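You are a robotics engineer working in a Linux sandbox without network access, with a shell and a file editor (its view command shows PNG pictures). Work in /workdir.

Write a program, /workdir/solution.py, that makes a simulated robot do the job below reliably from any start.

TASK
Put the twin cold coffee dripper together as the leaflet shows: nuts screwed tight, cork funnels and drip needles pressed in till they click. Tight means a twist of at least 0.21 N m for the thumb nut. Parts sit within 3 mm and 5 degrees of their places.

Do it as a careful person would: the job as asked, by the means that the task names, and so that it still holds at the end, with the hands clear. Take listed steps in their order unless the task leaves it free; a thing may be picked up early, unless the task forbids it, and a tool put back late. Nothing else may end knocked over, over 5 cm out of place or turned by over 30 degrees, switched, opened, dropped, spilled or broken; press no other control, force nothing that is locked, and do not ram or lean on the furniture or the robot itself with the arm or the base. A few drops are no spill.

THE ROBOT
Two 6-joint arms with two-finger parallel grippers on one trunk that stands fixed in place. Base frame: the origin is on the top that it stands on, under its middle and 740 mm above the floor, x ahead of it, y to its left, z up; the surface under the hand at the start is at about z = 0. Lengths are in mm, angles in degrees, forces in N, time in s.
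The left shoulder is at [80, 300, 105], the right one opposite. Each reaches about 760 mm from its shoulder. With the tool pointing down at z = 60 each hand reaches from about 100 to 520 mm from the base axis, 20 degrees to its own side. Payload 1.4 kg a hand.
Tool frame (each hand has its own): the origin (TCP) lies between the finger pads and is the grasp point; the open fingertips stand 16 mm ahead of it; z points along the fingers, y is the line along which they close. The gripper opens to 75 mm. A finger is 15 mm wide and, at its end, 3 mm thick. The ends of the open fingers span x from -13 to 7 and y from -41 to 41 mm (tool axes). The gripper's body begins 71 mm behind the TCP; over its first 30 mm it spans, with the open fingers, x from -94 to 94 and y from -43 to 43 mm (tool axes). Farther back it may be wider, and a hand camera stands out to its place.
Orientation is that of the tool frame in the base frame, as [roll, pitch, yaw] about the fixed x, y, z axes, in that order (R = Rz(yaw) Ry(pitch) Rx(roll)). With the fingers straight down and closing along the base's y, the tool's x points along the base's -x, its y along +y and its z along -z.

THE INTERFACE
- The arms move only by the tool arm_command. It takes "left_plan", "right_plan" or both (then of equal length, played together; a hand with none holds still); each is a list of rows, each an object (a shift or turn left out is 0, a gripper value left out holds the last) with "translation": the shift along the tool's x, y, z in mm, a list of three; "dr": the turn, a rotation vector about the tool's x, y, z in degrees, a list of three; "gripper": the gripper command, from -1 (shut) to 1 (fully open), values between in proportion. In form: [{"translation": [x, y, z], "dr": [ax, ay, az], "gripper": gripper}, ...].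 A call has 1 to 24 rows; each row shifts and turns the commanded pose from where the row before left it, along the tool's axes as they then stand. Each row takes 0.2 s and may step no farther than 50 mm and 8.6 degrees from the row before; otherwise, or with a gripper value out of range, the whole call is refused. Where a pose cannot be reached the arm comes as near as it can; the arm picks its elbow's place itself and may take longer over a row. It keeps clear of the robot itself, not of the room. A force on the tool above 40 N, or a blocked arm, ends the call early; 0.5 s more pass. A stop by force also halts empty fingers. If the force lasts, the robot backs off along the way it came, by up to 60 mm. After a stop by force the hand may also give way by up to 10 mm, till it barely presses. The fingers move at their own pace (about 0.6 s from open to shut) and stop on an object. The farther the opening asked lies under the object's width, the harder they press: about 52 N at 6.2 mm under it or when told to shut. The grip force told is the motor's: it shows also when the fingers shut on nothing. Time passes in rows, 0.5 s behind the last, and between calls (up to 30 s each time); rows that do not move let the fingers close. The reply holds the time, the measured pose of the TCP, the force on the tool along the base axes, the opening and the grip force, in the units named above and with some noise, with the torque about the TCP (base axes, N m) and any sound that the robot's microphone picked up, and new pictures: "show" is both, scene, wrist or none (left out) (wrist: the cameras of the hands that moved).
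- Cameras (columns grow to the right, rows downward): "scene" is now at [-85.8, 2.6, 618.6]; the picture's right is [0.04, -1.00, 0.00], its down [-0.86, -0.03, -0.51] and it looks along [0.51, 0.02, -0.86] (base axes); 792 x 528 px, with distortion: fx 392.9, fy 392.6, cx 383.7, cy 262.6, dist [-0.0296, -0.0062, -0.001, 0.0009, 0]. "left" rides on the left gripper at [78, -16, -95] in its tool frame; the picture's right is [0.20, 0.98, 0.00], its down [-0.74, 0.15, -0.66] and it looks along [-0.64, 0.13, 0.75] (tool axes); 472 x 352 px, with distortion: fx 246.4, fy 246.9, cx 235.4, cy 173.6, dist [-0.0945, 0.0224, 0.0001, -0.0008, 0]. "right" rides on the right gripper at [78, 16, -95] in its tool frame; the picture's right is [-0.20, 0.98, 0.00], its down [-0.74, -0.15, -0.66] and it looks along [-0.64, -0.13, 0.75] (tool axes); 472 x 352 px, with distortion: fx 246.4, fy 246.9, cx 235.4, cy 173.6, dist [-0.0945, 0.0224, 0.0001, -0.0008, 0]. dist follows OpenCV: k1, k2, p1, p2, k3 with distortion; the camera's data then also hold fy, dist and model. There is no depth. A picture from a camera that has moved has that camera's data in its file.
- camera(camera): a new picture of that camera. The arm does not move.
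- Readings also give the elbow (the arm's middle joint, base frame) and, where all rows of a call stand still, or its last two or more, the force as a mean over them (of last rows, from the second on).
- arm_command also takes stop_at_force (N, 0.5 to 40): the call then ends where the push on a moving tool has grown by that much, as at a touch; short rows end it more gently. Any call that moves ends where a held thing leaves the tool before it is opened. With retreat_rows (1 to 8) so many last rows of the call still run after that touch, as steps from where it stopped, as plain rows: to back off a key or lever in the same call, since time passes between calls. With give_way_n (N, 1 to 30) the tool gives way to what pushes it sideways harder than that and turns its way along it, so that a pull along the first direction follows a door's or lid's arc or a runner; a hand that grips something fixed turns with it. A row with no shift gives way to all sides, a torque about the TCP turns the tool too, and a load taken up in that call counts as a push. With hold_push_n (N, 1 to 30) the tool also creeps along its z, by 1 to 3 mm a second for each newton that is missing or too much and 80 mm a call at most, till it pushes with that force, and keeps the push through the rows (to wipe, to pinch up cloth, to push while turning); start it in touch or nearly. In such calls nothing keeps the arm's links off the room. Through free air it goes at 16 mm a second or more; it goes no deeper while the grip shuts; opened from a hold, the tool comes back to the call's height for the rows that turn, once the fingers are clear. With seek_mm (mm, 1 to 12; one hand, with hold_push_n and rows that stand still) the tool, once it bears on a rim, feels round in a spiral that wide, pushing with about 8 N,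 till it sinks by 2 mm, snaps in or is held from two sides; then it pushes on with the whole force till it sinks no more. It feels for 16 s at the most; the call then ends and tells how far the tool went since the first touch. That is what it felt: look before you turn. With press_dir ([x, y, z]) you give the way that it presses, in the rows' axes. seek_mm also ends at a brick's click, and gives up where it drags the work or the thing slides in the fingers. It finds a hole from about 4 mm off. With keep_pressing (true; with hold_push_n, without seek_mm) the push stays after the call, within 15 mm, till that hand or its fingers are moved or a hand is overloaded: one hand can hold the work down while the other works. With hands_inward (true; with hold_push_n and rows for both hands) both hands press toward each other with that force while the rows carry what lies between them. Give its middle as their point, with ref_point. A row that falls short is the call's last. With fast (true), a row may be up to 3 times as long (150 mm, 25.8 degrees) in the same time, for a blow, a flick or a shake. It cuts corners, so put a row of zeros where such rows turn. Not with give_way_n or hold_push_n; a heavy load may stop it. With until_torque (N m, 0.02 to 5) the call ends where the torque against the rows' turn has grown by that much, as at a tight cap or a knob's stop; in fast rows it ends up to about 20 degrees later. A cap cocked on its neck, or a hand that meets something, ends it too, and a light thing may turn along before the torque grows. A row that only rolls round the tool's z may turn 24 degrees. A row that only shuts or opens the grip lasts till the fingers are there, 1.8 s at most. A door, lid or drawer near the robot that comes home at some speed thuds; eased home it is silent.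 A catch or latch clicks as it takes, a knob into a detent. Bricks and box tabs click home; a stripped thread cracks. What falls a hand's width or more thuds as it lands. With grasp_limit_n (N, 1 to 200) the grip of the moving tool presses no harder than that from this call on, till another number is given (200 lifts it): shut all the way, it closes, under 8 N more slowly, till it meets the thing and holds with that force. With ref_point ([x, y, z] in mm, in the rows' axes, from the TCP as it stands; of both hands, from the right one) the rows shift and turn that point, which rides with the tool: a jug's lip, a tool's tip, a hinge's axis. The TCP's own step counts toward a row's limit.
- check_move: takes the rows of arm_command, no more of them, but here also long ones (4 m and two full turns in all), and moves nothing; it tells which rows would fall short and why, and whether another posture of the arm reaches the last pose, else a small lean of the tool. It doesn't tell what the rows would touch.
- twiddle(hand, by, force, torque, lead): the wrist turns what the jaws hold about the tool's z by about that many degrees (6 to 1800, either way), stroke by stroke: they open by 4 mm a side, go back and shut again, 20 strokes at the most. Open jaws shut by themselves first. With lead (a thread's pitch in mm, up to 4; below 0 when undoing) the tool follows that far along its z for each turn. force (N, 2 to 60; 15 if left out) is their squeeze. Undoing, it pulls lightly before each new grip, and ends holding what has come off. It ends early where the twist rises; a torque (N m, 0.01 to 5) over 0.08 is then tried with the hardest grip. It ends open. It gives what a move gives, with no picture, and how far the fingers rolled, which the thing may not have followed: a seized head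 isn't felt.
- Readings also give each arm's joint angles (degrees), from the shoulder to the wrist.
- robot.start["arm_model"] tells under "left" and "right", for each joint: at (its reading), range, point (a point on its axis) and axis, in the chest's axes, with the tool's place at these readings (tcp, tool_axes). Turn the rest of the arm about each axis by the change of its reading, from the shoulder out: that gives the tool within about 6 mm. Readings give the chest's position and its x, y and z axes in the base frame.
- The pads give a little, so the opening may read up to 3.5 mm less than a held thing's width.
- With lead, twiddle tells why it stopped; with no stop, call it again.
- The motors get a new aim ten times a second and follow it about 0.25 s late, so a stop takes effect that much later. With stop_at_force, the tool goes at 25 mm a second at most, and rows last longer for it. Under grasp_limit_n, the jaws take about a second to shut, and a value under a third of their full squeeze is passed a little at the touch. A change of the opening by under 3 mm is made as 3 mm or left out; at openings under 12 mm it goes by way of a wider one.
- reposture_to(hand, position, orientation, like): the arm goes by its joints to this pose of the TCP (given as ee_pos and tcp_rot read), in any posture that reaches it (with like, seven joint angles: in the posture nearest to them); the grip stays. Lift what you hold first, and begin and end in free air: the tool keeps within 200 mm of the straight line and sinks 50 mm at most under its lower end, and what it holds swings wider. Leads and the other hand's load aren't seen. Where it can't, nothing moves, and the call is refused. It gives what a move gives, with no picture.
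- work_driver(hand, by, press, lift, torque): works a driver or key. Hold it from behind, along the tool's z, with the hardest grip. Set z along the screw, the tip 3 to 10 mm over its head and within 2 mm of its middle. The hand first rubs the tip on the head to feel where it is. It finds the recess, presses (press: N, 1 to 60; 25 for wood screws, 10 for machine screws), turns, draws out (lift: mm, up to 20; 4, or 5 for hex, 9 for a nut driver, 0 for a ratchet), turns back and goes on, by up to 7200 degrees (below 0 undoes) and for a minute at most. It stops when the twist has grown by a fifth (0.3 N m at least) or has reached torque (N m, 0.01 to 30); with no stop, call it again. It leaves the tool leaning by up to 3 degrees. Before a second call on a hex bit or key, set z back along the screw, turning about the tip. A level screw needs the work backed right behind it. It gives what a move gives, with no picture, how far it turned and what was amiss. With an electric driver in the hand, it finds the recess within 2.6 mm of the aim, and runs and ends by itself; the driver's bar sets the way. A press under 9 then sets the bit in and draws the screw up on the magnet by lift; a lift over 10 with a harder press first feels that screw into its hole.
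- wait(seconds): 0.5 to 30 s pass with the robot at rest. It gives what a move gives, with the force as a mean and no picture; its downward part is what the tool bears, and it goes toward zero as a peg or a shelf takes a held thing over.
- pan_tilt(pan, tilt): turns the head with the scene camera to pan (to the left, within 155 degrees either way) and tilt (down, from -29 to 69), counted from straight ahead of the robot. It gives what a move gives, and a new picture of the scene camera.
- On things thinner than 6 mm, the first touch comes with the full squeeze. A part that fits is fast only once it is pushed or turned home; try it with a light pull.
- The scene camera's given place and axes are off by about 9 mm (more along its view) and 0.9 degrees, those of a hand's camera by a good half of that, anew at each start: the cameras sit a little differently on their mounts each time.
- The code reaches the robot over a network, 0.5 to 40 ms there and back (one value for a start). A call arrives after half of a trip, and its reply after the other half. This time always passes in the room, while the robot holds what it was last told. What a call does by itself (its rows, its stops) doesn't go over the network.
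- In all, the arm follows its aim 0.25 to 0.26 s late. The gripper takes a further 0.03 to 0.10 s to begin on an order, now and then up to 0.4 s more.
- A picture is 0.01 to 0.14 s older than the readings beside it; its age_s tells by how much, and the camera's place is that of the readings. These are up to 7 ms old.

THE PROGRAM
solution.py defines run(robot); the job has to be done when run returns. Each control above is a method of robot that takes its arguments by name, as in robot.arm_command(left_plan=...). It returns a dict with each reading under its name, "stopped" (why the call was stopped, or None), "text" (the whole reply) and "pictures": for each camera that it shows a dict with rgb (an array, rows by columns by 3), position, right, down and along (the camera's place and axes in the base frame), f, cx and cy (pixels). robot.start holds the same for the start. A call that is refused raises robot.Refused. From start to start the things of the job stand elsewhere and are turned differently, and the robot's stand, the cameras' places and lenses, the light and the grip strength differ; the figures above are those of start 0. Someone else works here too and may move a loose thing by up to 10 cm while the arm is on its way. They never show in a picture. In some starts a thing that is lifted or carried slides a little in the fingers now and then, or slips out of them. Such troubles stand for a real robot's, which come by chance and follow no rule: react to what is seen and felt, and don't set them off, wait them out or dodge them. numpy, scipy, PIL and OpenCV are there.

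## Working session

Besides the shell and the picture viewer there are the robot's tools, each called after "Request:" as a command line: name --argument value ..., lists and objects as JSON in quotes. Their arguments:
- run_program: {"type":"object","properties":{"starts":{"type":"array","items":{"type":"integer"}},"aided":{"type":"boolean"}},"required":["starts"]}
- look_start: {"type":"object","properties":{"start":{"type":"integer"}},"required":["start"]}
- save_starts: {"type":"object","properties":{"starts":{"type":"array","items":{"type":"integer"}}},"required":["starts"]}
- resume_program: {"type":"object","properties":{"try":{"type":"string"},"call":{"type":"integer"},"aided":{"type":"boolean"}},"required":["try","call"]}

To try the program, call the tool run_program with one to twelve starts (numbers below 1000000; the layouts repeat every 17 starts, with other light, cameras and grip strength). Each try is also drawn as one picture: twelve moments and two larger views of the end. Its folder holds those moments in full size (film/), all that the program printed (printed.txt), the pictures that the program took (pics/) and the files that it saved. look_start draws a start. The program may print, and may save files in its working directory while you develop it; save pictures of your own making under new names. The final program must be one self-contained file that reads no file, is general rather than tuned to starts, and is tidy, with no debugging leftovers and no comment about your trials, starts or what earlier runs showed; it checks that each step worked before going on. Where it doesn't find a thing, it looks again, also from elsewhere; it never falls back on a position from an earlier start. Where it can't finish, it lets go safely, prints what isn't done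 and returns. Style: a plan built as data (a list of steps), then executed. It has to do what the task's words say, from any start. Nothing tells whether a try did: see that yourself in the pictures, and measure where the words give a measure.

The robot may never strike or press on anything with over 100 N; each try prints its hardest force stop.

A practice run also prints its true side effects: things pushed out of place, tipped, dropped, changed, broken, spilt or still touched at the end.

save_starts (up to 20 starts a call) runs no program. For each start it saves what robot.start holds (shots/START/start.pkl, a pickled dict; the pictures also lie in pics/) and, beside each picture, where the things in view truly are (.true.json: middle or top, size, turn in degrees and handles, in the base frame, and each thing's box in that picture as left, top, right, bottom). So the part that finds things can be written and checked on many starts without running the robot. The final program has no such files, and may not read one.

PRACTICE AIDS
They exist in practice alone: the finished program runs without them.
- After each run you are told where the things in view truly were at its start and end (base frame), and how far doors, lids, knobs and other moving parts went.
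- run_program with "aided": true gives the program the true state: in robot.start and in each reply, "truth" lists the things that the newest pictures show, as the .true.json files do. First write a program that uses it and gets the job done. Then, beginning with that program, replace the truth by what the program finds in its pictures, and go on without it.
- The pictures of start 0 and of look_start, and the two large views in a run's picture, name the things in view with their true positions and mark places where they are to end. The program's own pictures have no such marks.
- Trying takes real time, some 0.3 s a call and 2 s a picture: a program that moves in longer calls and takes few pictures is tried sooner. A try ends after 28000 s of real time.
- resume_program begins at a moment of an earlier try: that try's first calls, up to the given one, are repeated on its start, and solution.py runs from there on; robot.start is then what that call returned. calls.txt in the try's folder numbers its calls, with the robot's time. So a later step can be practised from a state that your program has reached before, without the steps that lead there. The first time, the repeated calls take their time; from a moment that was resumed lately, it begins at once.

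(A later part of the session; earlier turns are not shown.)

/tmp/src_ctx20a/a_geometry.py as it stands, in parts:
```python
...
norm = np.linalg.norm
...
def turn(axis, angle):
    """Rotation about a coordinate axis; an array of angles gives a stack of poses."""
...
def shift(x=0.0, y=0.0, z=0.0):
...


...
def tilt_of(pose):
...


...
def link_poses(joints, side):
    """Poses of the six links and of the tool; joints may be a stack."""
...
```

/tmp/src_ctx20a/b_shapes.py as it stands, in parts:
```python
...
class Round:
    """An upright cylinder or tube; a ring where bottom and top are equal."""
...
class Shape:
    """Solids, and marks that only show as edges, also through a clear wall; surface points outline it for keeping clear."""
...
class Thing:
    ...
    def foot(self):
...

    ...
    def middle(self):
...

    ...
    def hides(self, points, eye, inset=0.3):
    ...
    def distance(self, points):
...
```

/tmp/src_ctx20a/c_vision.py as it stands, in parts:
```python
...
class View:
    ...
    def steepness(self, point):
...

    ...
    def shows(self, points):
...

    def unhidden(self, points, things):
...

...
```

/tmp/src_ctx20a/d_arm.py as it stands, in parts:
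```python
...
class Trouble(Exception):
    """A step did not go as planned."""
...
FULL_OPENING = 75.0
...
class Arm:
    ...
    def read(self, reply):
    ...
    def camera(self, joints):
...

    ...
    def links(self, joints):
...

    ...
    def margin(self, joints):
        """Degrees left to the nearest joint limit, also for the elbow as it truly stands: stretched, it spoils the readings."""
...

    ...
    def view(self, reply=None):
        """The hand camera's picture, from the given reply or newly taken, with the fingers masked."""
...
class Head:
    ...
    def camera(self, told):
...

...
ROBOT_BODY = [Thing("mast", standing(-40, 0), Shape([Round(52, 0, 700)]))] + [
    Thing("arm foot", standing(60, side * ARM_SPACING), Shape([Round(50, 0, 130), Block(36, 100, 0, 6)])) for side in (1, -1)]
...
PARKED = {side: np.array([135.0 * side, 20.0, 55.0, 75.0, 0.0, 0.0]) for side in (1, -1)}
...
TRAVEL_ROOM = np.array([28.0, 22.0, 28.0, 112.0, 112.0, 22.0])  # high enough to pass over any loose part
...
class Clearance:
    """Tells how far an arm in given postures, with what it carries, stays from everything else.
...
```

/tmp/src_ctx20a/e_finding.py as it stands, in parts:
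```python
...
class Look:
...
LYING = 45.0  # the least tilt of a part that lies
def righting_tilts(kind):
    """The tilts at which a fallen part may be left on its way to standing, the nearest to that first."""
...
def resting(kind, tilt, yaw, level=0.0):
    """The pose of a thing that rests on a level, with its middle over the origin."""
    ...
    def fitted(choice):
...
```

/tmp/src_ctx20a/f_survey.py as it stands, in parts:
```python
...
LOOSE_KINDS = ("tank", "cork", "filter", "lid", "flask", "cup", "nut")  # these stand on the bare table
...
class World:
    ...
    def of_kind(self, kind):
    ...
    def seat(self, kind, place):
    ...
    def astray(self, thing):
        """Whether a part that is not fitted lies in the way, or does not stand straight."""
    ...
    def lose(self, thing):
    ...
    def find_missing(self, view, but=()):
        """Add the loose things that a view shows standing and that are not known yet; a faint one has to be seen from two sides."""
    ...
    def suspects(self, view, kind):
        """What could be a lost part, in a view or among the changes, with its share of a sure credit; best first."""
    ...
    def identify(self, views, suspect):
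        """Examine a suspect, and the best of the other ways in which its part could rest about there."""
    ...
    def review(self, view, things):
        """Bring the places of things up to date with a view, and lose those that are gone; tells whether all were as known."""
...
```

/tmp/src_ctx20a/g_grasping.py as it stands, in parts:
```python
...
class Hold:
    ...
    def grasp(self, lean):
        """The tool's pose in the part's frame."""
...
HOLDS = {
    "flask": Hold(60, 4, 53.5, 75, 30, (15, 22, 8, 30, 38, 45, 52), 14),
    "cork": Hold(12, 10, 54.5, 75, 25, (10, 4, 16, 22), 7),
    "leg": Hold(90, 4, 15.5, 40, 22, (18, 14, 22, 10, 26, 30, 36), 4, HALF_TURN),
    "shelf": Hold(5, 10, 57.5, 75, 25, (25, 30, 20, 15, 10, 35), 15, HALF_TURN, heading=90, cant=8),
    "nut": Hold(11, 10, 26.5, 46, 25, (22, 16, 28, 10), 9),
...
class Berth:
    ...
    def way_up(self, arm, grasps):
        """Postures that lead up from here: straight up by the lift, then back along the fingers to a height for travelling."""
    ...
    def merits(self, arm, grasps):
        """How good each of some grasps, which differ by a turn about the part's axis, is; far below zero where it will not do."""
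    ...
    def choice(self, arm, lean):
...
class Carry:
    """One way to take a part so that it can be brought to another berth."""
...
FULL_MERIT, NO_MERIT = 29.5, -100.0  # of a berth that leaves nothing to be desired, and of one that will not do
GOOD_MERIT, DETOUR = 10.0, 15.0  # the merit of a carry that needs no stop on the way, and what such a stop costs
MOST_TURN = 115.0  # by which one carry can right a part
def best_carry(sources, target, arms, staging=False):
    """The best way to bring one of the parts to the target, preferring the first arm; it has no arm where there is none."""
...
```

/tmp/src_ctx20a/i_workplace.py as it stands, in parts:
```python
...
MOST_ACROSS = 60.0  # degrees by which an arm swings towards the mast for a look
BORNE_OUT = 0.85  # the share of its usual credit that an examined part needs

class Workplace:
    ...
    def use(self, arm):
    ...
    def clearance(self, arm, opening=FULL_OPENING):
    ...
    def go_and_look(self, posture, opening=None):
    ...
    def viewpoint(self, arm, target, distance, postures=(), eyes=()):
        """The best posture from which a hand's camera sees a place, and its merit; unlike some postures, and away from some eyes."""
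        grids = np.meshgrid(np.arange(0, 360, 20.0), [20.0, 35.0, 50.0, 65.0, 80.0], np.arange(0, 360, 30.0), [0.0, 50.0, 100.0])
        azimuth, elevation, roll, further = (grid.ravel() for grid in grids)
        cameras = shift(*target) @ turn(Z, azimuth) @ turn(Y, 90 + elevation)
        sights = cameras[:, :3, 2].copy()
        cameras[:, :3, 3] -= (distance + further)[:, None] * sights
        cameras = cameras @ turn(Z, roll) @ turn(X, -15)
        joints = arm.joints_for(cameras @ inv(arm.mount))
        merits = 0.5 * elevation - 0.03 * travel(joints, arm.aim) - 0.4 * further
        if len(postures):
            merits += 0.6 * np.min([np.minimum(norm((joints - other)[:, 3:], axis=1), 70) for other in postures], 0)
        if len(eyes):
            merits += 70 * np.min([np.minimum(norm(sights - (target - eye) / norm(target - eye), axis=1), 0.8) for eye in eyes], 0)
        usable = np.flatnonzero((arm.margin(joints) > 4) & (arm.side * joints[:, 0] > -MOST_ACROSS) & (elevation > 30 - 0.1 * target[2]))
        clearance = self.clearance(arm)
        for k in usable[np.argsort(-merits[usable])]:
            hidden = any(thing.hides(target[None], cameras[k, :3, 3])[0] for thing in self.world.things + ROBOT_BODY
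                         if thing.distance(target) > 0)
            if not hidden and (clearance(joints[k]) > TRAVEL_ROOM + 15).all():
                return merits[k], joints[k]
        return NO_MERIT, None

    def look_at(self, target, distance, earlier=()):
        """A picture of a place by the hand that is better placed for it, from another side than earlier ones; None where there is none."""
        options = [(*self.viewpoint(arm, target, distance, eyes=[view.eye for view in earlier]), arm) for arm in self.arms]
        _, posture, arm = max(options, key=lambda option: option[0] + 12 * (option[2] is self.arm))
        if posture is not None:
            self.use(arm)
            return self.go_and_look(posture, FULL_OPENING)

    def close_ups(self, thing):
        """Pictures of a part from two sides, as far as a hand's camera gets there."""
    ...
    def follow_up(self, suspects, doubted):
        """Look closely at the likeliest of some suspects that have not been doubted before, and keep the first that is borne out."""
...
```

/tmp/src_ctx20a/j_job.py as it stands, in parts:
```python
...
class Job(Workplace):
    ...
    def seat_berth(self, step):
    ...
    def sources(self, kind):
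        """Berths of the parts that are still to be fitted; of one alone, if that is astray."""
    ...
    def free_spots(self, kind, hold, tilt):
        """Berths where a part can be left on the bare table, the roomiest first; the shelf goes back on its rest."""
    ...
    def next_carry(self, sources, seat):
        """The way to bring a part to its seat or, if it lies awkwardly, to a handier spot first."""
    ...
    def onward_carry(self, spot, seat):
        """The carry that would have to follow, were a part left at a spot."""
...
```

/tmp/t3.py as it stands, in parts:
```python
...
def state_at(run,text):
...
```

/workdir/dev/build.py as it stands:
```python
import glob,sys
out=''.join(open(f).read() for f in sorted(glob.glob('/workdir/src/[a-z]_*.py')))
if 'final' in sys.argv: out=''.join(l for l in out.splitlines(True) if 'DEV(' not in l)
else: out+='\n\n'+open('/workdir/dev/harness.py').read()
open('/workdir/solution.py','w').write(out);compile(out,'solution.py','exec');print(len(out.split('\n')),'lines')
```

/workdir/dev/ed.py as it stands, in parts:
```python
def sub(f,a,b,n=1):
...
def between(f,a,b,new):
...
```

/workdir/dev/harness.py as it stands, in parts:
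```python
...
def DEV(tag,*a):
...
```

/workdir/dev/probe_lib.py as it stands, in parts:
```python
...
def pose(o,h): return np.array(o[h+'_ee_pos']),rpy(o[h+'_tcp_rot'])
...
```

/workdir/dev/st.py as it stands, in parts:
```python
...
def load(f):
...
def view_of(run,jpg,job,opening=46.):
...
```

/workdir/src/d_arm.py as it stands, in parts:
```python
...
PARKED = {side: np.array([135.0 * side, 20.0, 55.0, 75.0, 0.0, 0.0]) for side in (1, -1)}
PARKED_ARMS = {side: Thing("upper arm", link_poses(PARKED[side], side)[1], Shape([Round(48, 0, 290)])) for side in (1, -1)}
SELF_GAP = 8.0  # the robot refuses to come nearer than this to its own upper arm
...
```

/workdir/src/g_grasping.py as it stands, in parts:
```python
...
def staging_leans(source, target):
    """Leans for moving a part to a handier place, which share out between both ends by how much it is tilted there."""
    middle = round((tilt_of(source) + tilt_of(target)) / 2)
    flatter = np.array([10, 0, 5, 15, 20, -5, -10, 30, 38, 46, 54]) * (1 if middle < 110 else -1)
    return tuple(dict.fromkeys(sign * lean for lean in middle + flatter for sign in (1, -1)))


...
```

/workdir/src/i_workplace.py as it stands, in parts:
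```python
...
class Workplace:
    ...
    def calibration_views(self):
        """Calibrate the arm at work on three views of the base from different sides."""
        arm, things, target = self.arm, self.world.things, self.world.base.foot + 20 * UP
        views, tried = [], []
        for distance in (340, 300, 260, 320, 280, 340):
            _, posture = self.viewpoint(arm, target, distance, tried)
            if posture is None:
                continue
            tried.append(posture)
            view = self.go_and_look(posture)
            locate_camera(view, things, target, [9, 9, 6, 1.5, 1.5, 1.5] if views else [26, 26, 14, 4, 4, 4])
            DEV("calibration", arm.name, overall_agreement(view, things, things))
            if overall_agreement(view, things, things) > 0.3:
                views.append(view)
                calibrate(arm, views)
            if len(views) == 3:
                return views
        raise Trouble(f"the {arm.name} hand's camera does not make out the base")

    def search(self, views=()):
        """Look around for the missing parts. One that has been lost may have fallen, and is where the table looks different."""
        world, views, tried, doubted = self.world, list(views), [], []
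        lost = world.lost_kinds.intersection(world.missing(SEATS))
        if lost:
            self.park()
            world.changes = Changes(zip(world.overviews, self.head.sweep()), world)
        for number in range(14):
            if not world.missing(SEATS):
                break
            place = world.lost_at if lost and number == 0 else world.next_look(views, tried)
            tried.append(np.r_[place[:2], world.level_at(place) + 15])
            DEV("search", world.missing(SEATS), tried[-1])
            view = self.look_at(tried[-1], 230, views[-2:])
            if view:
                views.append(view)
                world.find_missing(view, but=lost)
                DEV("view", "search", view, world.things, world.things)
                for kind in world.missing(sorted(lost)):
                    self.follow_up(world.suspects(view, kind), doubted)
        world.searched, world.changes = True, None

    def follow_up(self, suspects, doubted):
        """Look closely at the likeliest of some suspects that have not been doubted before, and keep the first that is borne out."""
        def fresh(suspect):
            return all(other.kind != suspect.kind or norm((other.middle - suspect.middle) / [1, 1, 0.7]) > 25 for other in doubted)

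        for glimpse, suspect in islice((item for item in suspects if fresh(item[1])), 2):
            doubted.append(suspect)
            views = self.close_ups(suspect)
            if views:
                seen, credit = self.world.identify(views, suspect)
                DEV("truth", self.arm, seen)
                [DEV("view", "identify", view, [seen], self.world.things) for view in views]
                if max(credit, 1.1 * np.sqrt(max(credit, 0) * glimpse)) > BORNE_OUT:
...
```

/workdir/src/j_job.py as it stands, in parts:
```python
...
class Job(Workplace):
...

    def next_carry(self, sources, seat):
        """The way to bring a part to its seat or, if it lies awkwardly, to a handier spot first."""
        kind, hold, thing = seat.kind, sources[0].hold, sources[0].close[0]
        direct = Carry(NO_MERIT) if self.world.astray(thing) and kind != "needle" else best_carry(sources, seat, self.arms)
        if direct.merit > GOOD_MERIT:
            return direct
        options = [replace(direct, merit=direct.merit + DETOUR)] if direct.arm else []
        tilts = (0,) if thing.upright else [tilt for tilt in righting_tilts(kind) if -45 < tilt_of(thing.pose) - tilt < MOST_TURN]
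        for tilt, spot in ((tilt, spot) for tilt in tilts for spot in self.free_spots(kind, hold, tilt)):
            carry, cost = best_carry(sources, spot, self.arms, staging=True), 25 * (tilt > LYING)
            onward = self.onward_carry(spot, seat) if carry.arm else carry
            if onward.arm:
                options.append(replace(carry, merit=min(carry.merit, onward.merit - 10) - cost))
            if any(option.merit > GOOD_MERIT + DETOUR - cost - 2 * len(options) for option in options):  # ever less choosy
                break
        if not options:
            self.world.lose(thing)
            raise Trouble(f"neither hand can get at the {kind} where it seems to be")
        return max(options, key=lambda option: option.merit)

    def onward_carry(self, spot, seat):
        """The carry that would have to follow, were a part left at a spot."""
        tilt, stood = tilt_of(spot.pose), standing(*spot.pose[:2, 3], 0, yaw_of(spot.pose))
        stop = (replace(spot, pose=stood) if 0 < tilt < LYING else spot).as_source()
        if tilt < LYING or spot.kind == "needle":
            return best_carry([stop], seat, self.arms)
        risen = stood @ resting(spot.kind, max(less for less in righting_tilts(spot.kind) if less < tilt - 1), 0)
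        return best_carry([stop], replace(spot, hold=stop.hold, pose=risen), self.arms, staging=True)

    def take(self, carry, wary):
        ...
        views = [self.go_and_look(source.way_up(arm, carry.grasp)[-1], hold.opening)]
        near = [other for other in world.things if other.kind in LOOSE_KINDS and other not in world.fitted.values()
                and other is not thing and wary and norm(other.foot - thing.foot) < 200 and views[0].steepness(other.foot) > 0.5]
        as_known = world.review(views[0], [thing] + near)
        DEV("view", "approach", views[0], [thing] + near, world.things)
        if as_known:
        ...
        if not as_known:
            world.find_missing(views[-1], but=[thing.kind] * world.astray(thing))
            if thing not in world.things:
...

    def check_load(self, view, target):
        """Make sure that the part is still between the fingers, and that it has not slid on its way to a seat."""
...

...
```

View /tmp/m.png

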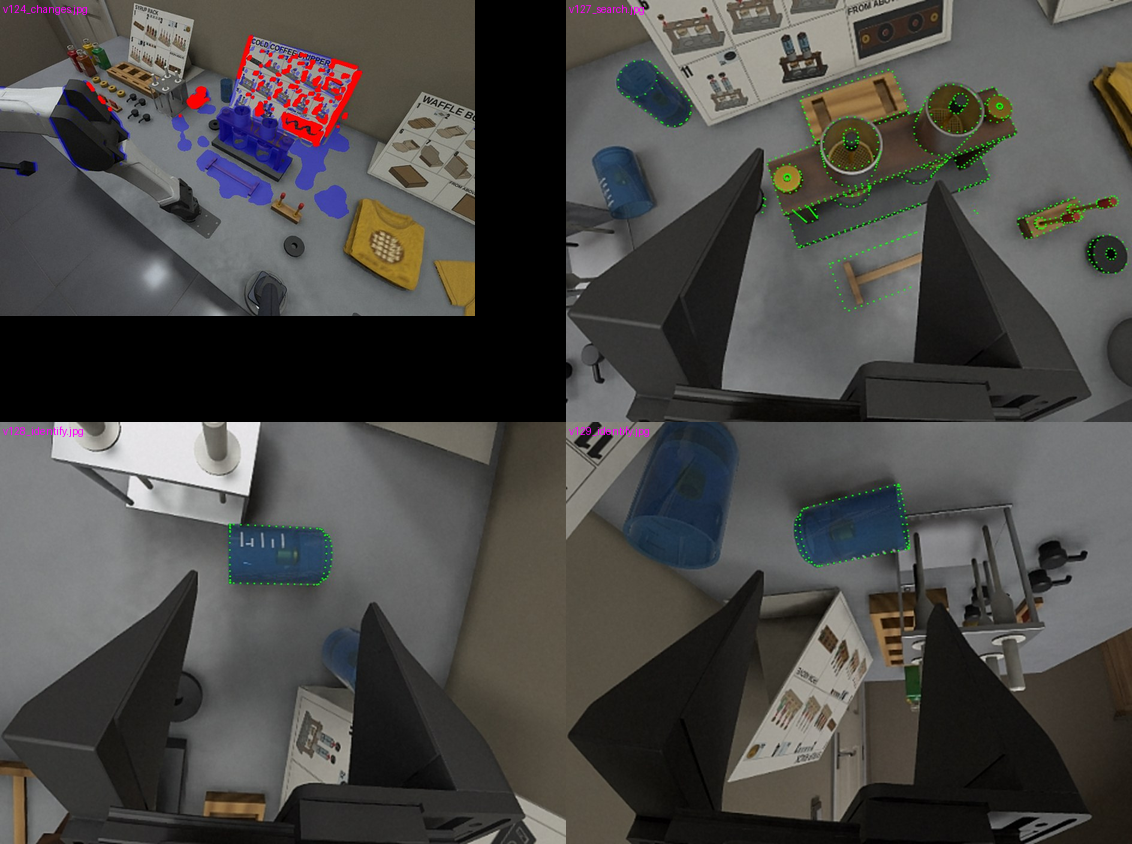

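```bash
cd /workdir; export OMP_NUM_THREADS=1 OPENBLAS_NUM_THREADS=1; grep -n "def upright" -B1 -A3 src/b_shapes.py; grep -n "def tilt_of" -A4 src/a_geometry.py; cat > /tmp/e1.py <<'E'
exec(open('/workdir/dev/ed.py').read())
sub('j',"but=[thing.kind] * world.astray(thing))","but=[thing.kind] if world.astray(thing) else [])")
# viewpoints
sub('i',"[0.0, 50.0, 100.0])","[0.0, 50.0, 100.0, 170.0])")
between('i',"        clearance = self.clearance(arm)\n        for k in usable","    def look_at",'''        clearance = self.clearance(arm)
        for room, cost in (TRAVEL_ROOM + 15, 0), (LEAST_ROOM, 30):
            for k in usable[np.argsort(-merits[usable])]:
                if (clearance(joints[k]) > room).all() and not any(
                        thing.hides(target[None], cameras[k, :3, 3])[0] for thing in self.world.things + ROBOT_BODY if thing.distance(target) > 0):
                    return merits[k] - cost, joints[k]
        return NO_MERIT, None

''')
sub('i',"BORNE_OUT = 0.85","LEAST_ROOM = TRAVEL_ROOM - [0, 8, 0, 15, 15, 8]  # for a look at a place that is hard to get at\nBORNE_OUT = 0.85")
E
python3 /tmp/e1.py; cat dev/ed.py; sed -n '/def viewpoint/,/def close_ups/p' src/i_workplace.py; grep -n "def links" -A8 src/d_arm.py; grep -n "mask_balls" -B6 -A3 src/d_arm.py
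```

```text
134-    @property
135:    def upright(self):
136-        return tilt_of(self.pose) < 30
137-
138-    @property
79:def tilt_of(pose):
80-    return float(np.degrees(np.arccos(np.clip(pose[2, 2], -1, 1))))
81-
82-
83-def tool_pose(point, heading, lean):
def sub(f,a,b,n=1):
    f=f if '/' in f else __import__('glob').glob(f'/workdir/src/{f}_*.py')[0]
    s=open(f).read();assert s.count(a)>=1,(f,a);assert n!=1 or s.count(a)==1,(f,a,s.count(a));open(f,'w').write(s.replace(a,b))
def between(f,a,b,new):
    f=f if '/' in f else __import__('glob').glob(f'/workdir/src/{f}_*.py')[0]
    s=open(f).read();assert s.count(a)==1,(f,a,s.count(a));i=s.index(a);j=s.index(b,i+1) if b else len(s);open(f,'w').write(s[:i]+new+s[j:])
    def viewpoint(self, arm, target, distance, postures=(), eyes=()):
        """The best posture from which a hand's camera sees a place, and its merit; unlike some postures, and away from some eyes."""
        grids = np.meshgrid(np.arange(0, 360, 20.0), [20.0, 35.0, 50.0, 65.0, 80.0], np.arange(0, 360, 30.0), [0.0, 50.0, 100.0, 170.0])
        azimuth, elevation, roll, further = (grid.ravel() for grid in grids)
        cameras = shift(*target) @ turn(Z, azimuth) @ turn(Y, 90 + elevation)
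        sights = cameras[:, :3, 2].copy()
        cameras[:, :3, 3] -= (distance + further)[:, None] * sights
        cameras = cameras @ turn(Z, roll) @ turn(X, -15)
        joints = arm.joints_for(cameras @ inv(arm.mount))
        merits = 0.5 * elevation - 0.03 * travel(joints, arm.aim) - 0.4 * further
        if len(postures):
            merits += 0.6 * np.min([np.minimum(norm((joints - other)[:, 3:], axis=1), 70) for other in postures], 0)
        if len(eyes):
            merits += 70 * np.min([np.minimum(norm(sights - (target - eye) / norm(target - eye), axis=1), 0.8) for eye in eyes], 0)
        usable = np.flatnonzero((arm.margin(joints) > 4) & (arm.side * joints[:, 0] > -MOST_ACROSS) & (elevation > 30 - 0.1 * target[2]))
        clearance = self.clearance(arm)
        for room, cost in (TRAVEL_ROOM + 15, 0), (LEAST_ROOM, 30):
            for k in usable[np.argsort(-merits[usable])]:
                if (clearance(joints[k]) > room).all() and not any(
                        thing.hides(target[None], cameras[k, :3, 3])[0] for thing in self.world.things + ROBOT_BODY if thing.distance(target) > 0):
                    return merits[k] - cost, joints[k]
        return NO_MERIT, None

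    def look_at(self, target, distance, earlier=()):
        """A picture of a place by the hand that is better placed for it, from another side than earlier ones; None where there is none."""
        options = [(*self.viewpoint(arm, target, distance, eyes=[view.eye for view in earlier]), arm) for arm in self.arms]
        _, posture, arm = max(options, key=lambda option: option[0] + 12 * (option[2] is self.arm))
        if posture is not None:
            self.use(arm)
            return self.go_and_look(posture, FULL_OPENING)

    def close_ups(self, thing):
99:    def links(self, joints):
100-        footing = self.footing()
101-        links = [footing @ pose for pose in link_poses(joints + self.misreading(joints), self.side)]
102-        return links[:6] + [links[6] @ shift(*self.errors[16:])]
103-
104-    def tool(self, joints=None):
105-        return self.links(self.joints if joints is None else joints)[-1]
106-
107-    def joints_for(self, tool):
273-        return told @ nudge(self.errors)
274-
275-    def look(self, aside):
276-        view = View(self.robot.pan_tilt(pan=self.pan + aside, tilt=self.tilt)["pictures"]["scene"], self)
277-        view.pose = self.camera(view.reading)
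278-        for arm in self.arms:
279:            view.mask_balls(arm.body_balls() + [0, 0, 0, 8])
280-        return view
281-
282-    def sweep(self):
```

```bash
cd /workdir; export OMP_NUM_THREADS=1 OPENBLAS_NUM_THREADS=1; cat > /tmp/e2.py <<'E'
exec(open('/workdir/dev/ed.py').read())
between('i',"        clearance = self.clearance(arm)\n        for room, cost","    def close_ups",'''        clearance, screens = self.clearance(arm), [thing for thing in self.world.things + ROBOT_BODY if thing.distance(target) > 0]
        for k in usable[np.argsort(-merits[usable])]:
            if (clearance(joints[k]) > room).all() and not any(thing.hides(target[None], cameras[k, :3, 3])[0] for thing in screens):
                return merits[k], joints[k]
        return -np.inf, None

    def look_at(self, target, distance, earlier=()):
        """A picture of a place by the hand that is better placed for it, from another side than earlier ones; None where there is none."""
        for room in AMPLE_ROOM, LEAST_ROOM:
            options = [(*self.viewpoint(arm, target, distance, room, eyes=[view.eye for view in earlier]), arm) for arm in self.arms]
            _, posture, arm = max(options, key=lambda option: option[0] + 12 * (option[2] is self.arm))
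            if posture is not None:
                self.use(arm)
                return self.go_and_look(posture, FULL_OPENING)

''')
sub('i',"def viewpoint(self, arm, target, distance, postures=(), eyes=()):","def viewpoint(self, arm, target, distance, room, postures=(), eyes=()):")
sub('i',"self.viewpoint(arm, target, distance, tried)","self.viewpoint(arm, target, distance, AMPLE_ROOM, tried)")
sub('i',"LEAST_ROOM = TRAVEL_ROOM - [0, 8, 0, 15, 15, 8]  # for a look at a place that is hard to get at\n","AMPLE_ROOM, LEAST_ROOM = TRAVEL_ROOM + 15, TRAVEL_ROOM - [0, 8, 0, 15, 15, 8]  # around the arm while it takes a look\n")
sub('i',"world.find_missing(view, but=lost)","world.find_missing(view, but=lost if number < 6 else ())  # at first, a fallen part may be taken for a standing one")
sub('i',"self.follow_up(world.suspects(view, kind), doubted)","self.follow_up(view, world.suspects(view, kind), doubted)")
between('i',"    def follow_up",None,'''    def follow_up(self, view, suspects, doubted):
        """Look closely at the likeliest of a view's suspects that have not been doubted before, and keep the first that is borne out."""
        def fresh(suspect):
            return all(other.kind != suspect.kind or norm((other.middle - suspect.middle) / [1, 1, 0.7]) > 25 for other in doubted)

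        for glimpse, suspect in islice((item for item in suspects if fresh(item[1])), 2):
            doubted.append(suspect)
            views = (self.close_ups(suspect) + [view] * int(view.shows(suspect.middle[None])[0]))[:2]
            if views:
                seen, credit = self.world.identify(views, suspect)
                DEV("truth", self.arm, seen)
                [DEV("view", "identify", view, [seen], self.world.things) for view in views]
                if max(credit, 1.1 * np.sqrt(max(credit, 0) * glimpse)) > BORNE_OUT:
                    return self.world.things.append(seen)
                if credit > 0.5:
                    self.world.hints.append((credit, seen, views[-1].eye))
''')
sub('d','''PARKED_ARMS = {side: Thing("upper arm", link_poses(PARKED[side], side)[1], Shape([Round(48, 0, 290)])) for side in (1, -1)}''','''UPPER_ARM = Shape([Round(48, 0, 290)])
PARKED_ARMS = {side: Thing("upper arm", link_poses(PARKED[side], side)[1], UPPER_ARM) for side in (1, -1)}''')
sub('j','''        near = [other for other in world.things if other.kind in LOOSE_KINDS and other not in world.fitted.values()
                and other is not thing and wary and norm(other.foot - thing.foot) < 200 and views[0].steepness(other.foot) > 0.5]
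        as_known = world.review(views[0], [thing] + near)
''','''        near = self.neighbours_in(views[0], thing) if wary else []
        as_known = world.review(views[0], [thing] + near)
''')
sub('j','''    def check_load(self, view, target):''','''    def neighbours_in(self, view, thing):
        """The loose parts around one that the hand's camera has a good view of, past the robot's own body."""
        world, screens = self.world, ROBOT_BODY + [Thing("upper arm", self.arm.links(view.reading)[1], UPPER_ARM)]
        return [other for other in world.things if other.kind in LOOSE_KINDS and other is not thing and other not in world.fitted.values()
                and norm(other.foot - thing.foot) < 200 and view.steepness(other.foot) > 0.5 and view.unhidden(other.middle[None], screens)[0]]

    def check_load(self, view, target):''')
E
python3 /tmp/e2.py; python3 dev/build.py; cat > /tmp/u1.py <<'E'
import sys,time; sys.argv=['x','y']
exec(open('/tmp/t3.py').read())
for run,st,t in(('069_start206','fit the right cork',(92,-147,14)),('069_start205','fit the right nut',(199,309,14)),('069_start209','fit the right nut',(187,381,14)),('069_start207','fit the right lid',(610,-45,14))):
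    job,step=state_at(run,st);t=np.array(t,float)
    for room in AMPLE_ROOM,LEAST_ROOM:
        for arm in job.arms:
            t0=time.time();m,j=job.viewpoint(arm,t,175,room);print(run,arm.name,room[0],round(m),j is not None and round(norm(arm.camera(j)[:3,3]-t)),round(time.time()-t0,1))
job,step=state_at('069_start205','fit the right flask')
job.use=lambda a:0
v=view_of('069_start205','v016_approach.jpg',job,75.);job.arms.sort(key=lambda a:a.name)
th=min(job.world.of_kind('flask'),key=lambda t:norm(t.foot[:2]-[145,188]));print([(o.kind,o.foot.round()) for o in job.neighbours_in(v,th)])
E
python3 /tmp/u1.py
```

```text
2822 lines
069_start206 left 43.0 -38 345 0.3Traceback (most recent call last):
  File "/tmp/u1.py", line 7, in <module>
    t0=time.time();m,j=job.viewpoint(arm,t,175,room);print(run,arm.name,room[0],round(m),j is not None and round(norm(arm.camera(j)[:3,3]-t)),round(time.time()-t0,1))
                                                                                ~~~~~^^^
OverflowError: cannot convert float infinity to integer
```

```bash
cd /workdir; export OMP_NUM_THREADS=1 OPENBLAS_NUM_THREADS=1; sed -i 's/round(m),/np.round(m),/' /tmp/u1.py; python3 /tmp/u1.py; grep -n "def refit" -B3 src/e_finding.py | head -3
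```

```text
069_start206 left 43.0 -38.0 345 0.3
069_start206 right 43.0 -inf False 0.7
069_start206 left 28.0 -19.0 275 0.2
069_start206 right 28.0 -23.0 225 0.5
069_start205 left 43.0 -inf False 0.8
069_start205 right 43.0 -82.0 345 0.1
069_start205 left 28.0 3.0 225 0.6
069_start205 right 28.0 -82.0 345 0.1
069_start209 left 43.0 -inf False 1.1
069_start209 right 43.0 -inf False 0.0
069_start209 left 28.0 10.0 225 0.7
069_start209 right 28.0 -inf False 0.0
069_start207 left 43.0 -48.0 345 0.3
069_start207 right 43.0 -79.0 345 0.3
069_start207 left 28.0 -31.0 275 0.2
069_start207 right 28.0 -51.0 275 0.2
[('cork', array([284., 282.,  -0.])), ('nut', array([193., 259.,   0.]))]
108-    return [thing for thing in things if thing is not but and not thing.shape.clear]
109-
110-
```

```bash
cd /workdir; export OMP_NUM_THREADS=1 OPENBLAS_NUM_THREADS=1; cat > /tmp/e3.py <<'E'
exec(open('/workdir/dev/ed.py').read())
between('i',"        for room in AMPLE_ROOM, LEAST_ROOM:\n            options","    def close_ups",'''        options = []
        for room in AMPLE_ROOM, LEAST_ROOM:
            if not any(merit > FAIR_SIGHT for merit, _, _ in options):
                options += [(*self.viewpoint(arm, target, distance, room, eyes=[view.eye for view in earlier]), arm) for arm in self.arms]
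        _, posture, arm = max(options, key=lambda option: option[0] + 12 * (option[2] is self.arm))
        if posture is not None:
            self.use(arm)
            return self.go_and_look(posture, FULL_OPENING)

''')
sub('i',"BORNE_OUT = 0.85","FAIR_SIGHT = -30.0  # the merit of a viewpoint that is near and steep enough\nBORNE_OUT = 0.85")
E
python3 /tmp/e3.py; python3 dev/build.py; sed -n '/^class Round/,/^class Block/p' src/b_shapes.py | head -30; sed -n '/^SHAPES/,/^}/p' src/b_shapes.py; sed -n '/def hand_balls/,/^    def [a-z]/p' src/d_arm.py; sed -n 18,30p src/d_arm.py
```

```text
2825 lines
class Round:
    """An upright cylinder or tube; a ring where bottom and top are equal."""
    radius: float
    bottom: float
    top: float
    bore: float = 0.0
    y: float = 0.0

    def lines(self, eye, spacing):
        thin = self.bore and self.radius - self.bore < spacing  # the rim shows as one edge
        lines = []
        for radius, z in {(self.radius, self.bottom), (0 if thin else self.radius, self.top), (self.bore, self.top)}:
            if radius:
                a = np.linspace(0, 2 * np.pi, max(10, int(2 * np.pi * radius / spacing)), endpoint=False)
                lines.append(np.c_[radius * np.cos(a), self.y + radius * np.sin(a), 0 * a + z, -np.sin(a), np.cos(a), 0 * a])
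        towards = np.arctan2(eye[1] - self.y, eye[0])
        half = np.arccos(min(1.0, self.radius / max(1e-6, np.hypot(eye[0], eye[1] - self.y))))
        for a in (towards - half, towards + half):
            x, y = self.radius * np.cos(a), self.y + self.radius * np.sin(a)
            lines.append(segment((x, y, self.bottom), (x, y, self.top), spacing))
        return lines

    def crossing(self, start, way, inset):
        """Where along start + t * way a ray is within the outline seen from above."""
        flat = start[:, :2] - [0, self.y]
        a, b = (way[:, :2] ** 2).sum(1), (flat * way[:, :2]).sum(1)
        root = np.sqrt(np.maximum(b * b - a * ((flat ** 2).sum(1) - (self.radius - inset) ** 2), 0))
        return (-b - root) / a, (-b + root) / a

    def side_distance(self, points):
SHAPES = {
    "base": Shape([Block(55, 145, 0, 24)], both(Round(28.5, 24, 24, y=STATION)) + both(Block(28.5, 8.5, 24, 24, y=POST))),
    "leg rack": Shape([Block(37, 75, 0, 18)]),
    "needle rack": Shape([Block(15, 45, 0, 24)]),
    "shelf rest": Shape([Block(34, 112, 0, 12)]),
    "pump stand": Shape([Block(56, 56, 0, 138), Block(37, 37, 138, 184)]),
    "flask": Shape([Round(27, 0, 72)], clear=True),
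    "cork": Shape([Round(28, 7.6, 16), Round(23, 0, 7.6)]),
    "leg": Shape([Block(27.6, 7.8, 0, 117.5), Round(2.8, 118, 144)]),
    "shelf": Shape([Block(29, 132, 0, 10)], both(Round(20, 10, 10, y=STATION)) + both(Round(4, 10, 10, y=POST))),
    "nut": Shape([Round(13.2, 6, 16), Round(8, 0, 6)], [Round(3.1, 16, 16), Round(3.1, 0, 0)]),
    "cup": Shape([Round(27, 18, 68, 23.6), Round(16.2, 0, 18)]),
    "filter": Shape([Round(23, 1, 2.6), Round(2.3, 3, 46), Round(6, 46.5, 60)]),
    "tank": Shape([Round(27.7, 7, 95), Round(22.5, 0, 7)], clear=True),
    "needle": Shape([Round(6, 68, 88), Round(3, 0, 68), Round(8, 16, 19)]),
    "lid": Shape([Round(28, 7.5, 16, 8), Round(23.6, 0, 7.5, 8)]),
}
    def hand_balls(self, opening):
        """Balls (x, y, z, radius) in the tool frame that cover the gripper and its camera."""
        outline = np.vstack([FINGER_HULL, polyline([*FINGER_HULL, FINGER_HULL[0]], 7)[:, :3]])
        fingers = np.vstack([self.finger_points(outline * [1, sign, 1], sign, opening) for sign in (1, -1)])
        stalk = np.linspace(self.mount[:3, 3], [0, 0, -110], 5)
        return np.vstack([np.c_[fingers, np.zeros(len(fingers))], HAND_BALLS, np.c_[stalk, [16, 9, 9, 9, 9]]])

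    # -- pictures -------------------------------------------------------------

    def view(self, reply=None):

# The left hand's camera and fingers in its tool frame; the right hand is their mirror image.
CAMERA_MOUNT = shift(77.85, -16.15, -95.2)
CAMERA_MOUNT[:3, :3] = Rotation.from_matrix([[0.2028, -0.7388, -0.6426], [0.9792, 0.1535, 0.1326], [0, -0.6561, 0.7546]]).as_matrix()
FINGER_HULL = np.array([[5.5, 0, 16.5], [5.5, 3, 16.5], [5.7, 7.7, -12], [6, 25, -52], [6, 25, -74], [-60, 25, -64],
                        [-60, 3, -46], [-8.5, 3, 12.5], [-8.5, 0, 12.5], [-60, 0, -46], [-60, 0, -64], [6, 0, -64]])
FINGER_OUTLINES = {
    -1: [[(5.4, -2.8, 16.15), (5.7, -7.65, -11.8), (5.85, -25.2, -54.2), (6.1, -25, -62.1), (-59.7, -24.8, -62.4)],
         [(5.4, -2.8, 16.15), (3.8, -0.3, 17.5), (-9.3, 0.3, 10.6), (-60, -3.1, -46.2)]],
    1: [[(4.5, 0.3, 15.85), (5.2, 3, 16.2), (5.5, 7.7, -11.5), (4.9, 23.8, -48.5), (3.5, 25.4, -73.85)],
        [(4.5, 0.3, 15.85), (-6.7, -0.4, 13.7), (-52.1, 2, -37.55)],
        [(6.7, -34.7, -64.4), (7.15, -22.8, -64.4)], [(-2.2, -35.5, -64.3), (-20, -35.3, -63.9)]],
}
```

```bash
cd /workdir; export OMP_NUM_THREADS=1 OPENBLAS_NUM_THREADS=1; cat > /tmp/e4.py <<'E'
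exec(open('/workdir/dev/ed.py').read())
between('j',"    def next_carry","    def onward_carry",'''    def next_carry(self, sources, seat):
        """The way to bring a part to its seat or, if it lies awkwardly, to a handier spot first."""
        thing = sources[0].close[0]
        direct = Carry(NO_MERIT) if self.world.astray(thing) and thing.kind != "needle" else best_carry(sources, seat, self.arms)
        if direct.merit > GOOD_MERIT:
            return direct
        options = self.with_detours([replace(direct, merit=direct.merit + DETOUR)] if direct.arm else [], sources, seat)
        if not options and not thing.upright and "inverted " + thing.kind in HOLDS:  # its other end may lie freer
            options = self.with_detours([], [replace(sources[0], hold=HOLDS["inverted " + thing.kind])], seat)
        if not options:
            self.world.lose(thing)
            raise Trouble(f"neither hand can get at the {thing.kind} where it seems to be")
        return max(options, key=lambda option: option.merit)

    def with_detours(self, options, sources, seat):
        """Some carries, and others to free spots from which the part can be brought on, till one of them is good enough."""
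        kind, hold, thing = seat.kind, sources[0].hold, sources[0].close[0]
        tilts = (0,) if thing.upright else [tilt for tilt in righting_tilts(kind) if -45 < tilt_of(thing.pose) - tilt < MOST_TURN]
        for tilt, spot in ((tilt, spot) for tilt in tilts for spot in self.free_spots(kind, hold, tilt)):
            carry, cost = best_carry(sources, spot, self.arms, staging=True), 25 * (tilt > LYING)
            onward = self.onward_carry(spot, seat) if carry.arm else carry
            if onward.arm:
                options = [*options, replace(carry, merit=min(carry.merit, onward.merit - 10) - cost)]
            if any(option.merit > GOOD_MERIT + DETOUR - cost - 2 * len(options) for option in options):  # ever less choosy
                break
        return options

''')
E
python3 /tmp/e4.py; python3 dev/build.py; cat > /tmp/u2.py <<'E'
import sys,time; sys.argv=['x','y']
exec(open('/tmp/t3.py').read())
job,step=load('069_start201/state_385.pkl');w=job.world
foot=np.array([537.7,641.1,25.3]);mid=np.array([490.7,634.3,25.3]);ax=(mid-foot)/norm(mid-foot)
for sign in (1,-1):
    yaw=np.degrees(np.arctan2(sign*ax[0],-sign*ax[1]))
    t=Thing('tank',shift(*mid[:2])@resting('tank',90,yaw));print(t.foot,t.middle)
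    w.things.append(t);t0=time.time()
    try:
        c=job.next_carry(job.sources('tank'),job.seat_berth(step));print(c.merit,c.source.hold.height,c.target.pose[:3,3],tilt_of(c.target.pose),180-tilt_of(c.grasp));w.things.remove(t)
    except Trouble as e: print(e)
    print(time.time()-t0)
E
python3 /tmp/u2.py
```

```text
2832 lines
[537.71 641.1   27.7 ] [490.7 634.3  27.7]
neither hand can get at the tank where it seems to be
3.7964696884155273
[443.69 627.5   27.7 ] [490.7 634.3  27.7]
6.822706449372852 62 [ 92.5 580.   27.7] 90.0 110.0
1.9107811450958252
```

```bash
cd /workdir; export OMP_NUM_THREADS=1 OPENBLAS_NUM_THREADS=1; cat > /tmp/u3.py <<'E'
import sys; sys.argv=['x','y']
exec(open('/tmp/t3.py').read())
job,step=load('069_start201/state_385.pkl');w=job.world
foot=np.array([537.7,641.1,25.3]);mid=np.array([490.7,634.3,25.3]);ax=(mid-foot)/norm(mid-foot)
yaw=np.degrees(np.arctan2(ax[0],-ax[1]))
t=Thing('tank',shift(*mid[:2])@resting('tank',90,yaw));w.things.append(t);arm=[a for a in job.arms if a.name=='left'][0]
for h in (62,45,30,16):
    src=replace(job.sources('tank')[0],hold=replace(HOLDS['tank'],height=h))
    for lean in (-70,-80,-90,-100,-110,-120,70,80,90,100,110,120):
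            grasps=turn(Z,np.array(src.hold.turns,float))@src.hold.grasp(lean)
            ways=src.way_up(arm,grasps);m=arm.margin(ways).min(1);un=np.abs((src.pose@grasps)[:,Z,Y]);us=(m>2)&(un<.55)
            g=Clearance(arm,src.obstacles,src.clutter,75,None,src.close)(ways[us][:,[0,*range(-6,0)]]).min(1) if us.any() else np.zeros((0,6))
            k=np.argmax(np.minimum(g[:,0],g[:,3]+8)) if len(g) else 0
            if us.any(): print(h,lean,us.sum(),src.choice(arm,lean)[0].round(1),g[k].round(),un[us][k].round(2))
E
python3 /tmp/u3.py
```

```text
62 -70 4 -520.3 [-5. 60. -9. -5. -5. 60.] 0.5
62 -80 2 -498.0 [ 4. 60.  9. -4. -4. 60.] 0.5
45 -70 3 9.6 [ 8. 60. 10.  1.  1. 60.] 0.34
45 -80 1 -513.0 [-7. 60. 10. -4. -4. 60.] 0.5
30 -70 2 8.1 [ 7. 60. 11.  1.  1. 60.] 0.34
16 -70 2 -498.0 [ 0. 60. 12.  1.  1. 60.] 0.34
```

```bash
cd /workdir; export OMP_NUM_THREADS=1 OPENBLAS_NUM_THREADS=1; python3 - <<'E'
exec(open('/workdir/dev/ed.py').read())
sub('g',"30, 38, 46, 54])","30, 38, 46, 54, -20])")
E
python3 dev/build.py; python3 /tmp/u2.py; show(){ grep -vE '^  #' runs/$1/log.txt | grep -vE '^(poise|lower|goal|route|twist|press|STACK|settle|inhand|locate|   thing|   errors|fixture|calibration|stand|pinpoint|softness|bring|gripped|free|stance|   pic)' | sed -n "/$2/,\$p" | head -$3 | cut -c1-150; }; show 069_start204 'NOTE dropped cup' 30; for r in 200 203 206 208; do echo == $r; grep -B8 "can't mul.*CRASH" runs/069_start$r/log.txt | grep -E "^(review|lost|take)" | cut -c1-100; done
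```

```text
2832 lines
[537.71 641.1   27.7 ] [490.7 634.3  27.7]
2.696663883252249 30 [140.  627.5  27.7] 90.0 70.00000000000001
4.442903280258179
[443.69 627.5   27.7 ] [490.7 634.3  27.7]
6.822706449372852 62 [ 92.5 580.   27.7] 90.0 110.0
2.09264874458313
NOTE dropped cup [ 321.05 -271.42   91.01] None
TROUBLE fit the left cup dropped for practice
lost cup [ 320.89 -271.31   91.02]
STEP fit the left cup state_359.pkl sim 809.9 real 1193
search ['cup'] [ 321.5  -271.13   15.  ]
fallen cup [(0.85, array([ 313.94, -307.17,   34.  ]), 0), (0.85, array([ 310.68, -309.08,   34.  ]), 0), (0.85, array([ 313.7, -311.8,   34. ]), 0), 
examined cup [ 313.94 -307.17   34.  ] 0.0 [ 287.11 -314.74   42.2 ] 15.73 0.15
examined cup [ 283.94 -316.17   27.  ] 90.0 [ 297.38 -305.45   27.67] 87.16 0.52
examined cup [ 295.94 -304.17   27.  ] 90.0 [ 298.25 -305.05   27.95] 90.0 0.51
examined cup [ 283.94 -301.17   31.79] 56.0 [ 279.4  -296.32    7.16] 34.0 0.12
   truth cup [291.0, -309.0, 27.0] [-3.0, 57.0] tilt 90 yaw -55.0 | believed-true [6.38 3.55] 29.0 tilt 87.2
take cup [ 325.13 -285.87   25.99] right -1.59 44.0 -144.29 to [220. 200.   0.] 0.0
review cup [ 325.13 -285.87   25.99] [-4.32 -2.17  0.  ] 0.72
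review filter [ 138.23 -227.28   -0.  ] [-4.28 -3.2   0.  ] 0.64
TROUBLE fit the left cup the arm is too short for that
STEP fit the left cup state_373.pkl sim 882.9 real 1290
take cup [ 320.81 -288.04   25.99] right 3.36 59.0 -143.83 to [220. 200.   0.] 0.0
review cup [ 320.81 -288.04   25.99] [ 0.91 -0.3   0.  ] 0.58
review filter [ 133.95 -230.47   -0.  ] [-0.27  0.01  0.  ] 0.83
review cup [ 321.72 -288.34   25.99] [1.01 0.77 0.  ] 0.57
   truth cup [291.0, -309.0, 27.0] [-3.0, 57.0] tilt 90 yaw -55.0 | believed-true [3.9  1.68] 28.5 tilt 87.2
   truth cup [241.0, -320.0, 126.0] [94.0, 158.0] tilt 89 yaw -55.0 | believed-true [5.64 1.  ] 30.3 tilt 85.8
   truth cup [171.0, 68.0, 138.0] [102.0, 173.0] tilt 3 yaw 144.0 | believed-true [2.03 4.5 ] 4.0 tilt 0.9
   truth cup [215.0, 188.0, 54.0] [18.0, 90.0] tilt 4 yaw 144.0 | believed-true [1.97 4.87] 4.3 tilt 1.8
take cup [220.82 203.69  -0.  ] right 58.8 28.0 70.44 to [375.09  25.57 118.  ] 0.0
review cup [220.82 203.69  -0.  ] [1.85 0.71 0.  ] 0.64
review filter [234.17 344.11   0.  ] [ 1.04 -1.07  0.  ] 0.75
review cup [401.01 283.59   0.  ] [ 1.96 -0.12  0.  ] 0.56
review cup [222.67 204.4   -0.  ] [-0.9 -0.2  0. ] 0.64
way up 0.0 [229.05   1.38] [95.89  0.47]
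== 200
take shelf [241.02 272.38  12.  ] left 45.2 25.0 -89.78 to [366.23 273.17 126.  ] 0.0
review shelf [241.02 272.38  12.  ] [0.35 0.88 0.  ] 0.71
review cup [132.83 179.05   0.  ] [12.2 25.6  0. ] 0.18
lost cup [132.83 179.05   0.  ]
take shelf [241.37 273.26  12.  ] left 42.26 25.0 -89.41 to [366.23 273.17 126.  ] 0.0
review shelf [241.37 273.26  12.  ] [-0.46 -0.6   0.  ] 0.73
review cup [133.01 178.9    1.24] [10.06 27.41 -0.  ] 0.3
take shelf [240.91 272.66  12.  ] left 45.15 25.0 -89.81 to [366.23 273.17 126.  ] 0.0
review shelf [240.91 272.66  12.  ] [-0.16 -0.01  0.  ] 0.73
review cup [143.07 206.32   1.24] [ -1.62 -17.32   0.  ] 0.33
take cup [141.46 189.     1.24] left 48.06 16.0 -20.0 to [366.42 223.17 118.  ] 0.0
review cup [141.46 189.     1.24] [-10.11  -9.21   0.  ] 0.32
== 203
review lid [140.55 581.13   0.  ] [ -3.47 -14.24   0.  ] 0.28
review lid [140.55 581.13   0.  ] [10.97 -9.44  0.  ] 0.01
lost lid [140.55 581.13   0.  ]
== 206
review flask [ 677.65 -222.97    0.  ] [-3.3   1.39  0.  ] 0.21
review flask [ 674.34 -221.58    0.  ] [-21.15   2.02   0.  ] 0.07
lost flask [ 674.34 -221.58    0.  ]
take flask [ 636.45 -267.06   -0.9 ] right 22.27 45.0 -40.0 to [372.39  22.89  19.  ] 0.0
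review flask [ 636.45 -267.06   -0.9 ] [ 3.5  -8.84  0.  ] 0.36
== 208
review lid [388.13 206.56  -0.  ] [-1.59  2.8  -0.  ] 0.81
review nut [353.04 145.78  -0.  ] [-0.52  2.58 -0.  ] 0.66
review flask [275.71 278.95  -0.  ] [-3.36 -0.55  0.  ] 0.01
lost flask [275.71 278.95  -0.  ]
take cork [ 297.92 -335.5    -0.  ] right 52.8 10.0 -70.0 to [ 369.   -121.81   88.5 ] 0.0
review cork [ 297.92 -335.5    -0.  ] [ 1.09 -7.04  0.  ] 0.72
review tank [ 477.05 -384.      0.  ] [ 5.12 -6.79  0.  ] 0.55
review cup [ 378.44 -325.47    0.  ] [ 1.95 -3.02  0.  ] 0.3
```

```bash
cd /workdir; show(){ grep -vE '^  #' runs/$1/log.txt | grep -vE '^(poise|lower|goal|route|twist|press|STACK|settle|inhand|locate|   thing|   errors|fixture|calibration|stand|pinpoint|softness|bring|gripped|free|stance|  File|    |TypeErr|$)' | sed -n "/$2/,\$p" | head -$3 | cut -c1-130; }; show 069_start200 'STEP fit the shelf' 22; show 069_start206 'STEP fit the right flask' 30 | grep -v changes; show 069_start203 'STEP fit the right lid' 7; show 069_start208 'STEP fit the right flask' 8;  show 069_start208 'STEP fit the right cork' 8
```

```text
STEP fit the shelf state_140.pkl sim 278.3 real 407
take shelf [241.02 272.38  12.  ] left 45.2 25.0 -89.78 to [366.23 273.17 126.  ] 0.0
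review shelf [241.02 272.38  12.  ] [0.35 0.88 0.  ] 0.71
review cup [132.83 179.05   0.  ] [12.2 25.6  0. ] 0.18
lost cup [132.83 179.05   0.  ]
   pic v058_approach.jpg
TROUBLE fit the shelf can't multiply sequence by non-int of type 'numpy.bool' CRASH Traceback (most recent call last):
STEP fit the shelf state_143.pkl sim 285.1 real 414
   pic v059_changes.jpg
   pic v060_changes.jpg
   pic v061_changes.jpg
search ['cup'] [132.83 179.05  15.  ]
   pic v062_search.jpg
fallen cup [(1.03, array([129.47, 180.63,  34.  ]), 0), (0.68, array([546.14, 290.42,  34.  ]), 0), (0.68, array([544.97, 299.88, 
examined cup [129.47 180.63  34.  ] 0.0 [133.01 178.9   35.24] 0.0 0.65
examined cup [132.47 180.63  34.  ] 0.0 [133.01 178.91  35.21] 0.0 0.64
examined cup [129.47 186.63  34.  ] 180.0 [132.2  185.17  41.35] 180.0 0.28
examined cup [138.47 162.63  31.79] 56.0 [134.12 172.72  26.89] 11.28 0.36
   truth cup [136.0, 177.0, 34.0] [0.0, 68.0] tilt 0 yaw 80.0 | believed-true [-2.99  1.9 ] 1.2 tilt 0.0
   pic v063_identify.jpg
   pic v064_identify.jpg
take shelf [241.37 273.26  12.  ] left 42.26 25.0 -89.41 to [366.23 273.17 126.  ] 0.0
STEP fit the right flask state_36.pkl sim 104.9 real 152
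take flask [ 677.65 -222.97    0.  ] right 25.28 45.0 10.0 to [372.39  22.89  19.  ] 0.0
review flask [ 677.65 -222.97    0.  ] [-3.3   1.39  0.  ] 0.21
   pic v016_approach.jpg
review flask [ 674.34 -221.58    0.  ] [-21.15   2.02   0.  ] 0.07
lost flask [ 674.34 -221.58    0.  ]
   pic v017_look.jpg
TROUBLE fit the right flask can't multiply sequence by non-int of type 'numpy.bool' CRASH Traceback (most recent call last):
STEP fit the right flask state_44.pkl sim 127.9 real 175
search ['flask'] [ 674.34 -221.58   15.  ]
   pic v021_search.jpg
fallen flask [(1.84, array([ 638.58, -269.68,   36.  ]), 0), (1.81, array([ 638.32, -269.33,   36.  ]), 180), (1.13, array([ 645.8
examined flask [ 638.58 -269.68   36.  ] 0.0 [ 636.45 -267.06   35.1 ] 0.0 0.47
examined flask [ 638.58 -266.68   36.  ] 180.0 [ 637.05 -267.97   40.17] 180.0 0.41
examined flask [ 638.58 -266.68   36.  ] 0.0 [ 636.46 -267.04   35.12] 0.0 0.47
examined flask [ 647.58 -263.68   27.  ] 90.0 [ 643.8  -265.81   27.25] 90.0 0.16
   truth flask [633.0, -272.0, 36.0] [0.0, 72.0] tilt 0 yaw 121.0 | believed-true [3.45 4.94] -0.9 tilt 0.0
   pic v022_identify.jpg
   pic v023_identify.jpg
take flask [ 636.45 -267.06   -0.9 ] right 22.27 45.0 -40.0 to [372.39  22.89  19.  ] 0.0
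   pic v024_approach.jpg
review flask [ 636.45 -267.06   -0.9 ] [ 3.5  -8.84  0.  ] 0.36
   pic v025_look.jpg
TROUBLE fit the right flask can't multiply sequence by non-int of type 'numpy.bool' CRASH Traceback (most recent call last):
STEP fit the right flask state_59.pkl sim 176.5 real 229
take flask [ 639.95 -275.9    -0.9 ] right 19.78 52.0 -30.0 to [372.39  22.89  19.  ] 0.0
review flask [ 639.95 -275.9    -0.9 ] [3.05 3.06 0.  ] 0.33
STEP fit the right lid state_563.pkl sim 1169.7 real 1857
take lid [466.6  142.71   0.  ] left 42.71 10.0 -90.0 to [140. 580.   0.] 0.0
review lid [466.6  142.71   0.  ] [1.78 2.44 0.  ] 0.82
   pic v197_approach.jpg
review lid [468.39 145.15   0.  ] [-0.11 -0.29  0.  ] 0.77
way up 0.0 [157.39   1.64] [137.35   0.84]
   pic v198_look.jpg
STEP fit the right flask state_37.pkl sim 121.3 real 166
take flask [272.83 276.51  -0.  ] left 52.89 30.0 20.0 to [ 369.   -121.81   19.  ] 0.0
review flask [272.83 276.51  -0.  ] [2.88 2.44 0.  ] 0.54
review lid [388.13 206.56  -0.  ] [-1.59  2.8  -0.  ] 0.81
review nut [353.04 145.78  -0.  ] [-0.52  2.58 -0.  ] 0.66
   pic v016_approach.jpg
review flask [275.71 278.95  -0.  ] [-3.36 -0.55  0.  ] 0.01
lost flask [275.71 278.95  -0.  ]
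STEP fit the right cork state_99.pkl sim 258.4 real 365
take cork [ 297.92 -335.5    -0.  ] right 52.8 10.0 -70.0 to [ 369.   -121.81   88.5 ] 0.0
review cork [ 297.92 -335.5    -0.  ] [ 1.09 -7.04  0.  ] 0.72
review tank [ 477.05 -384.      0.  ] [ 5.12 -6.79  0.  ] 0.55
review cup [ 378.44 -325.47    0.  ] [ 1.95 -3.02  0.  ] 0.3
   pic v041_approach.jpg
TROUBLE fit the right cork can't multiply sequence by non-int of type 'numpy.bool' CRASH Traceback (most recent call last):
STEP fit the right cork state_102.pkl sim 265.0 real 374
```

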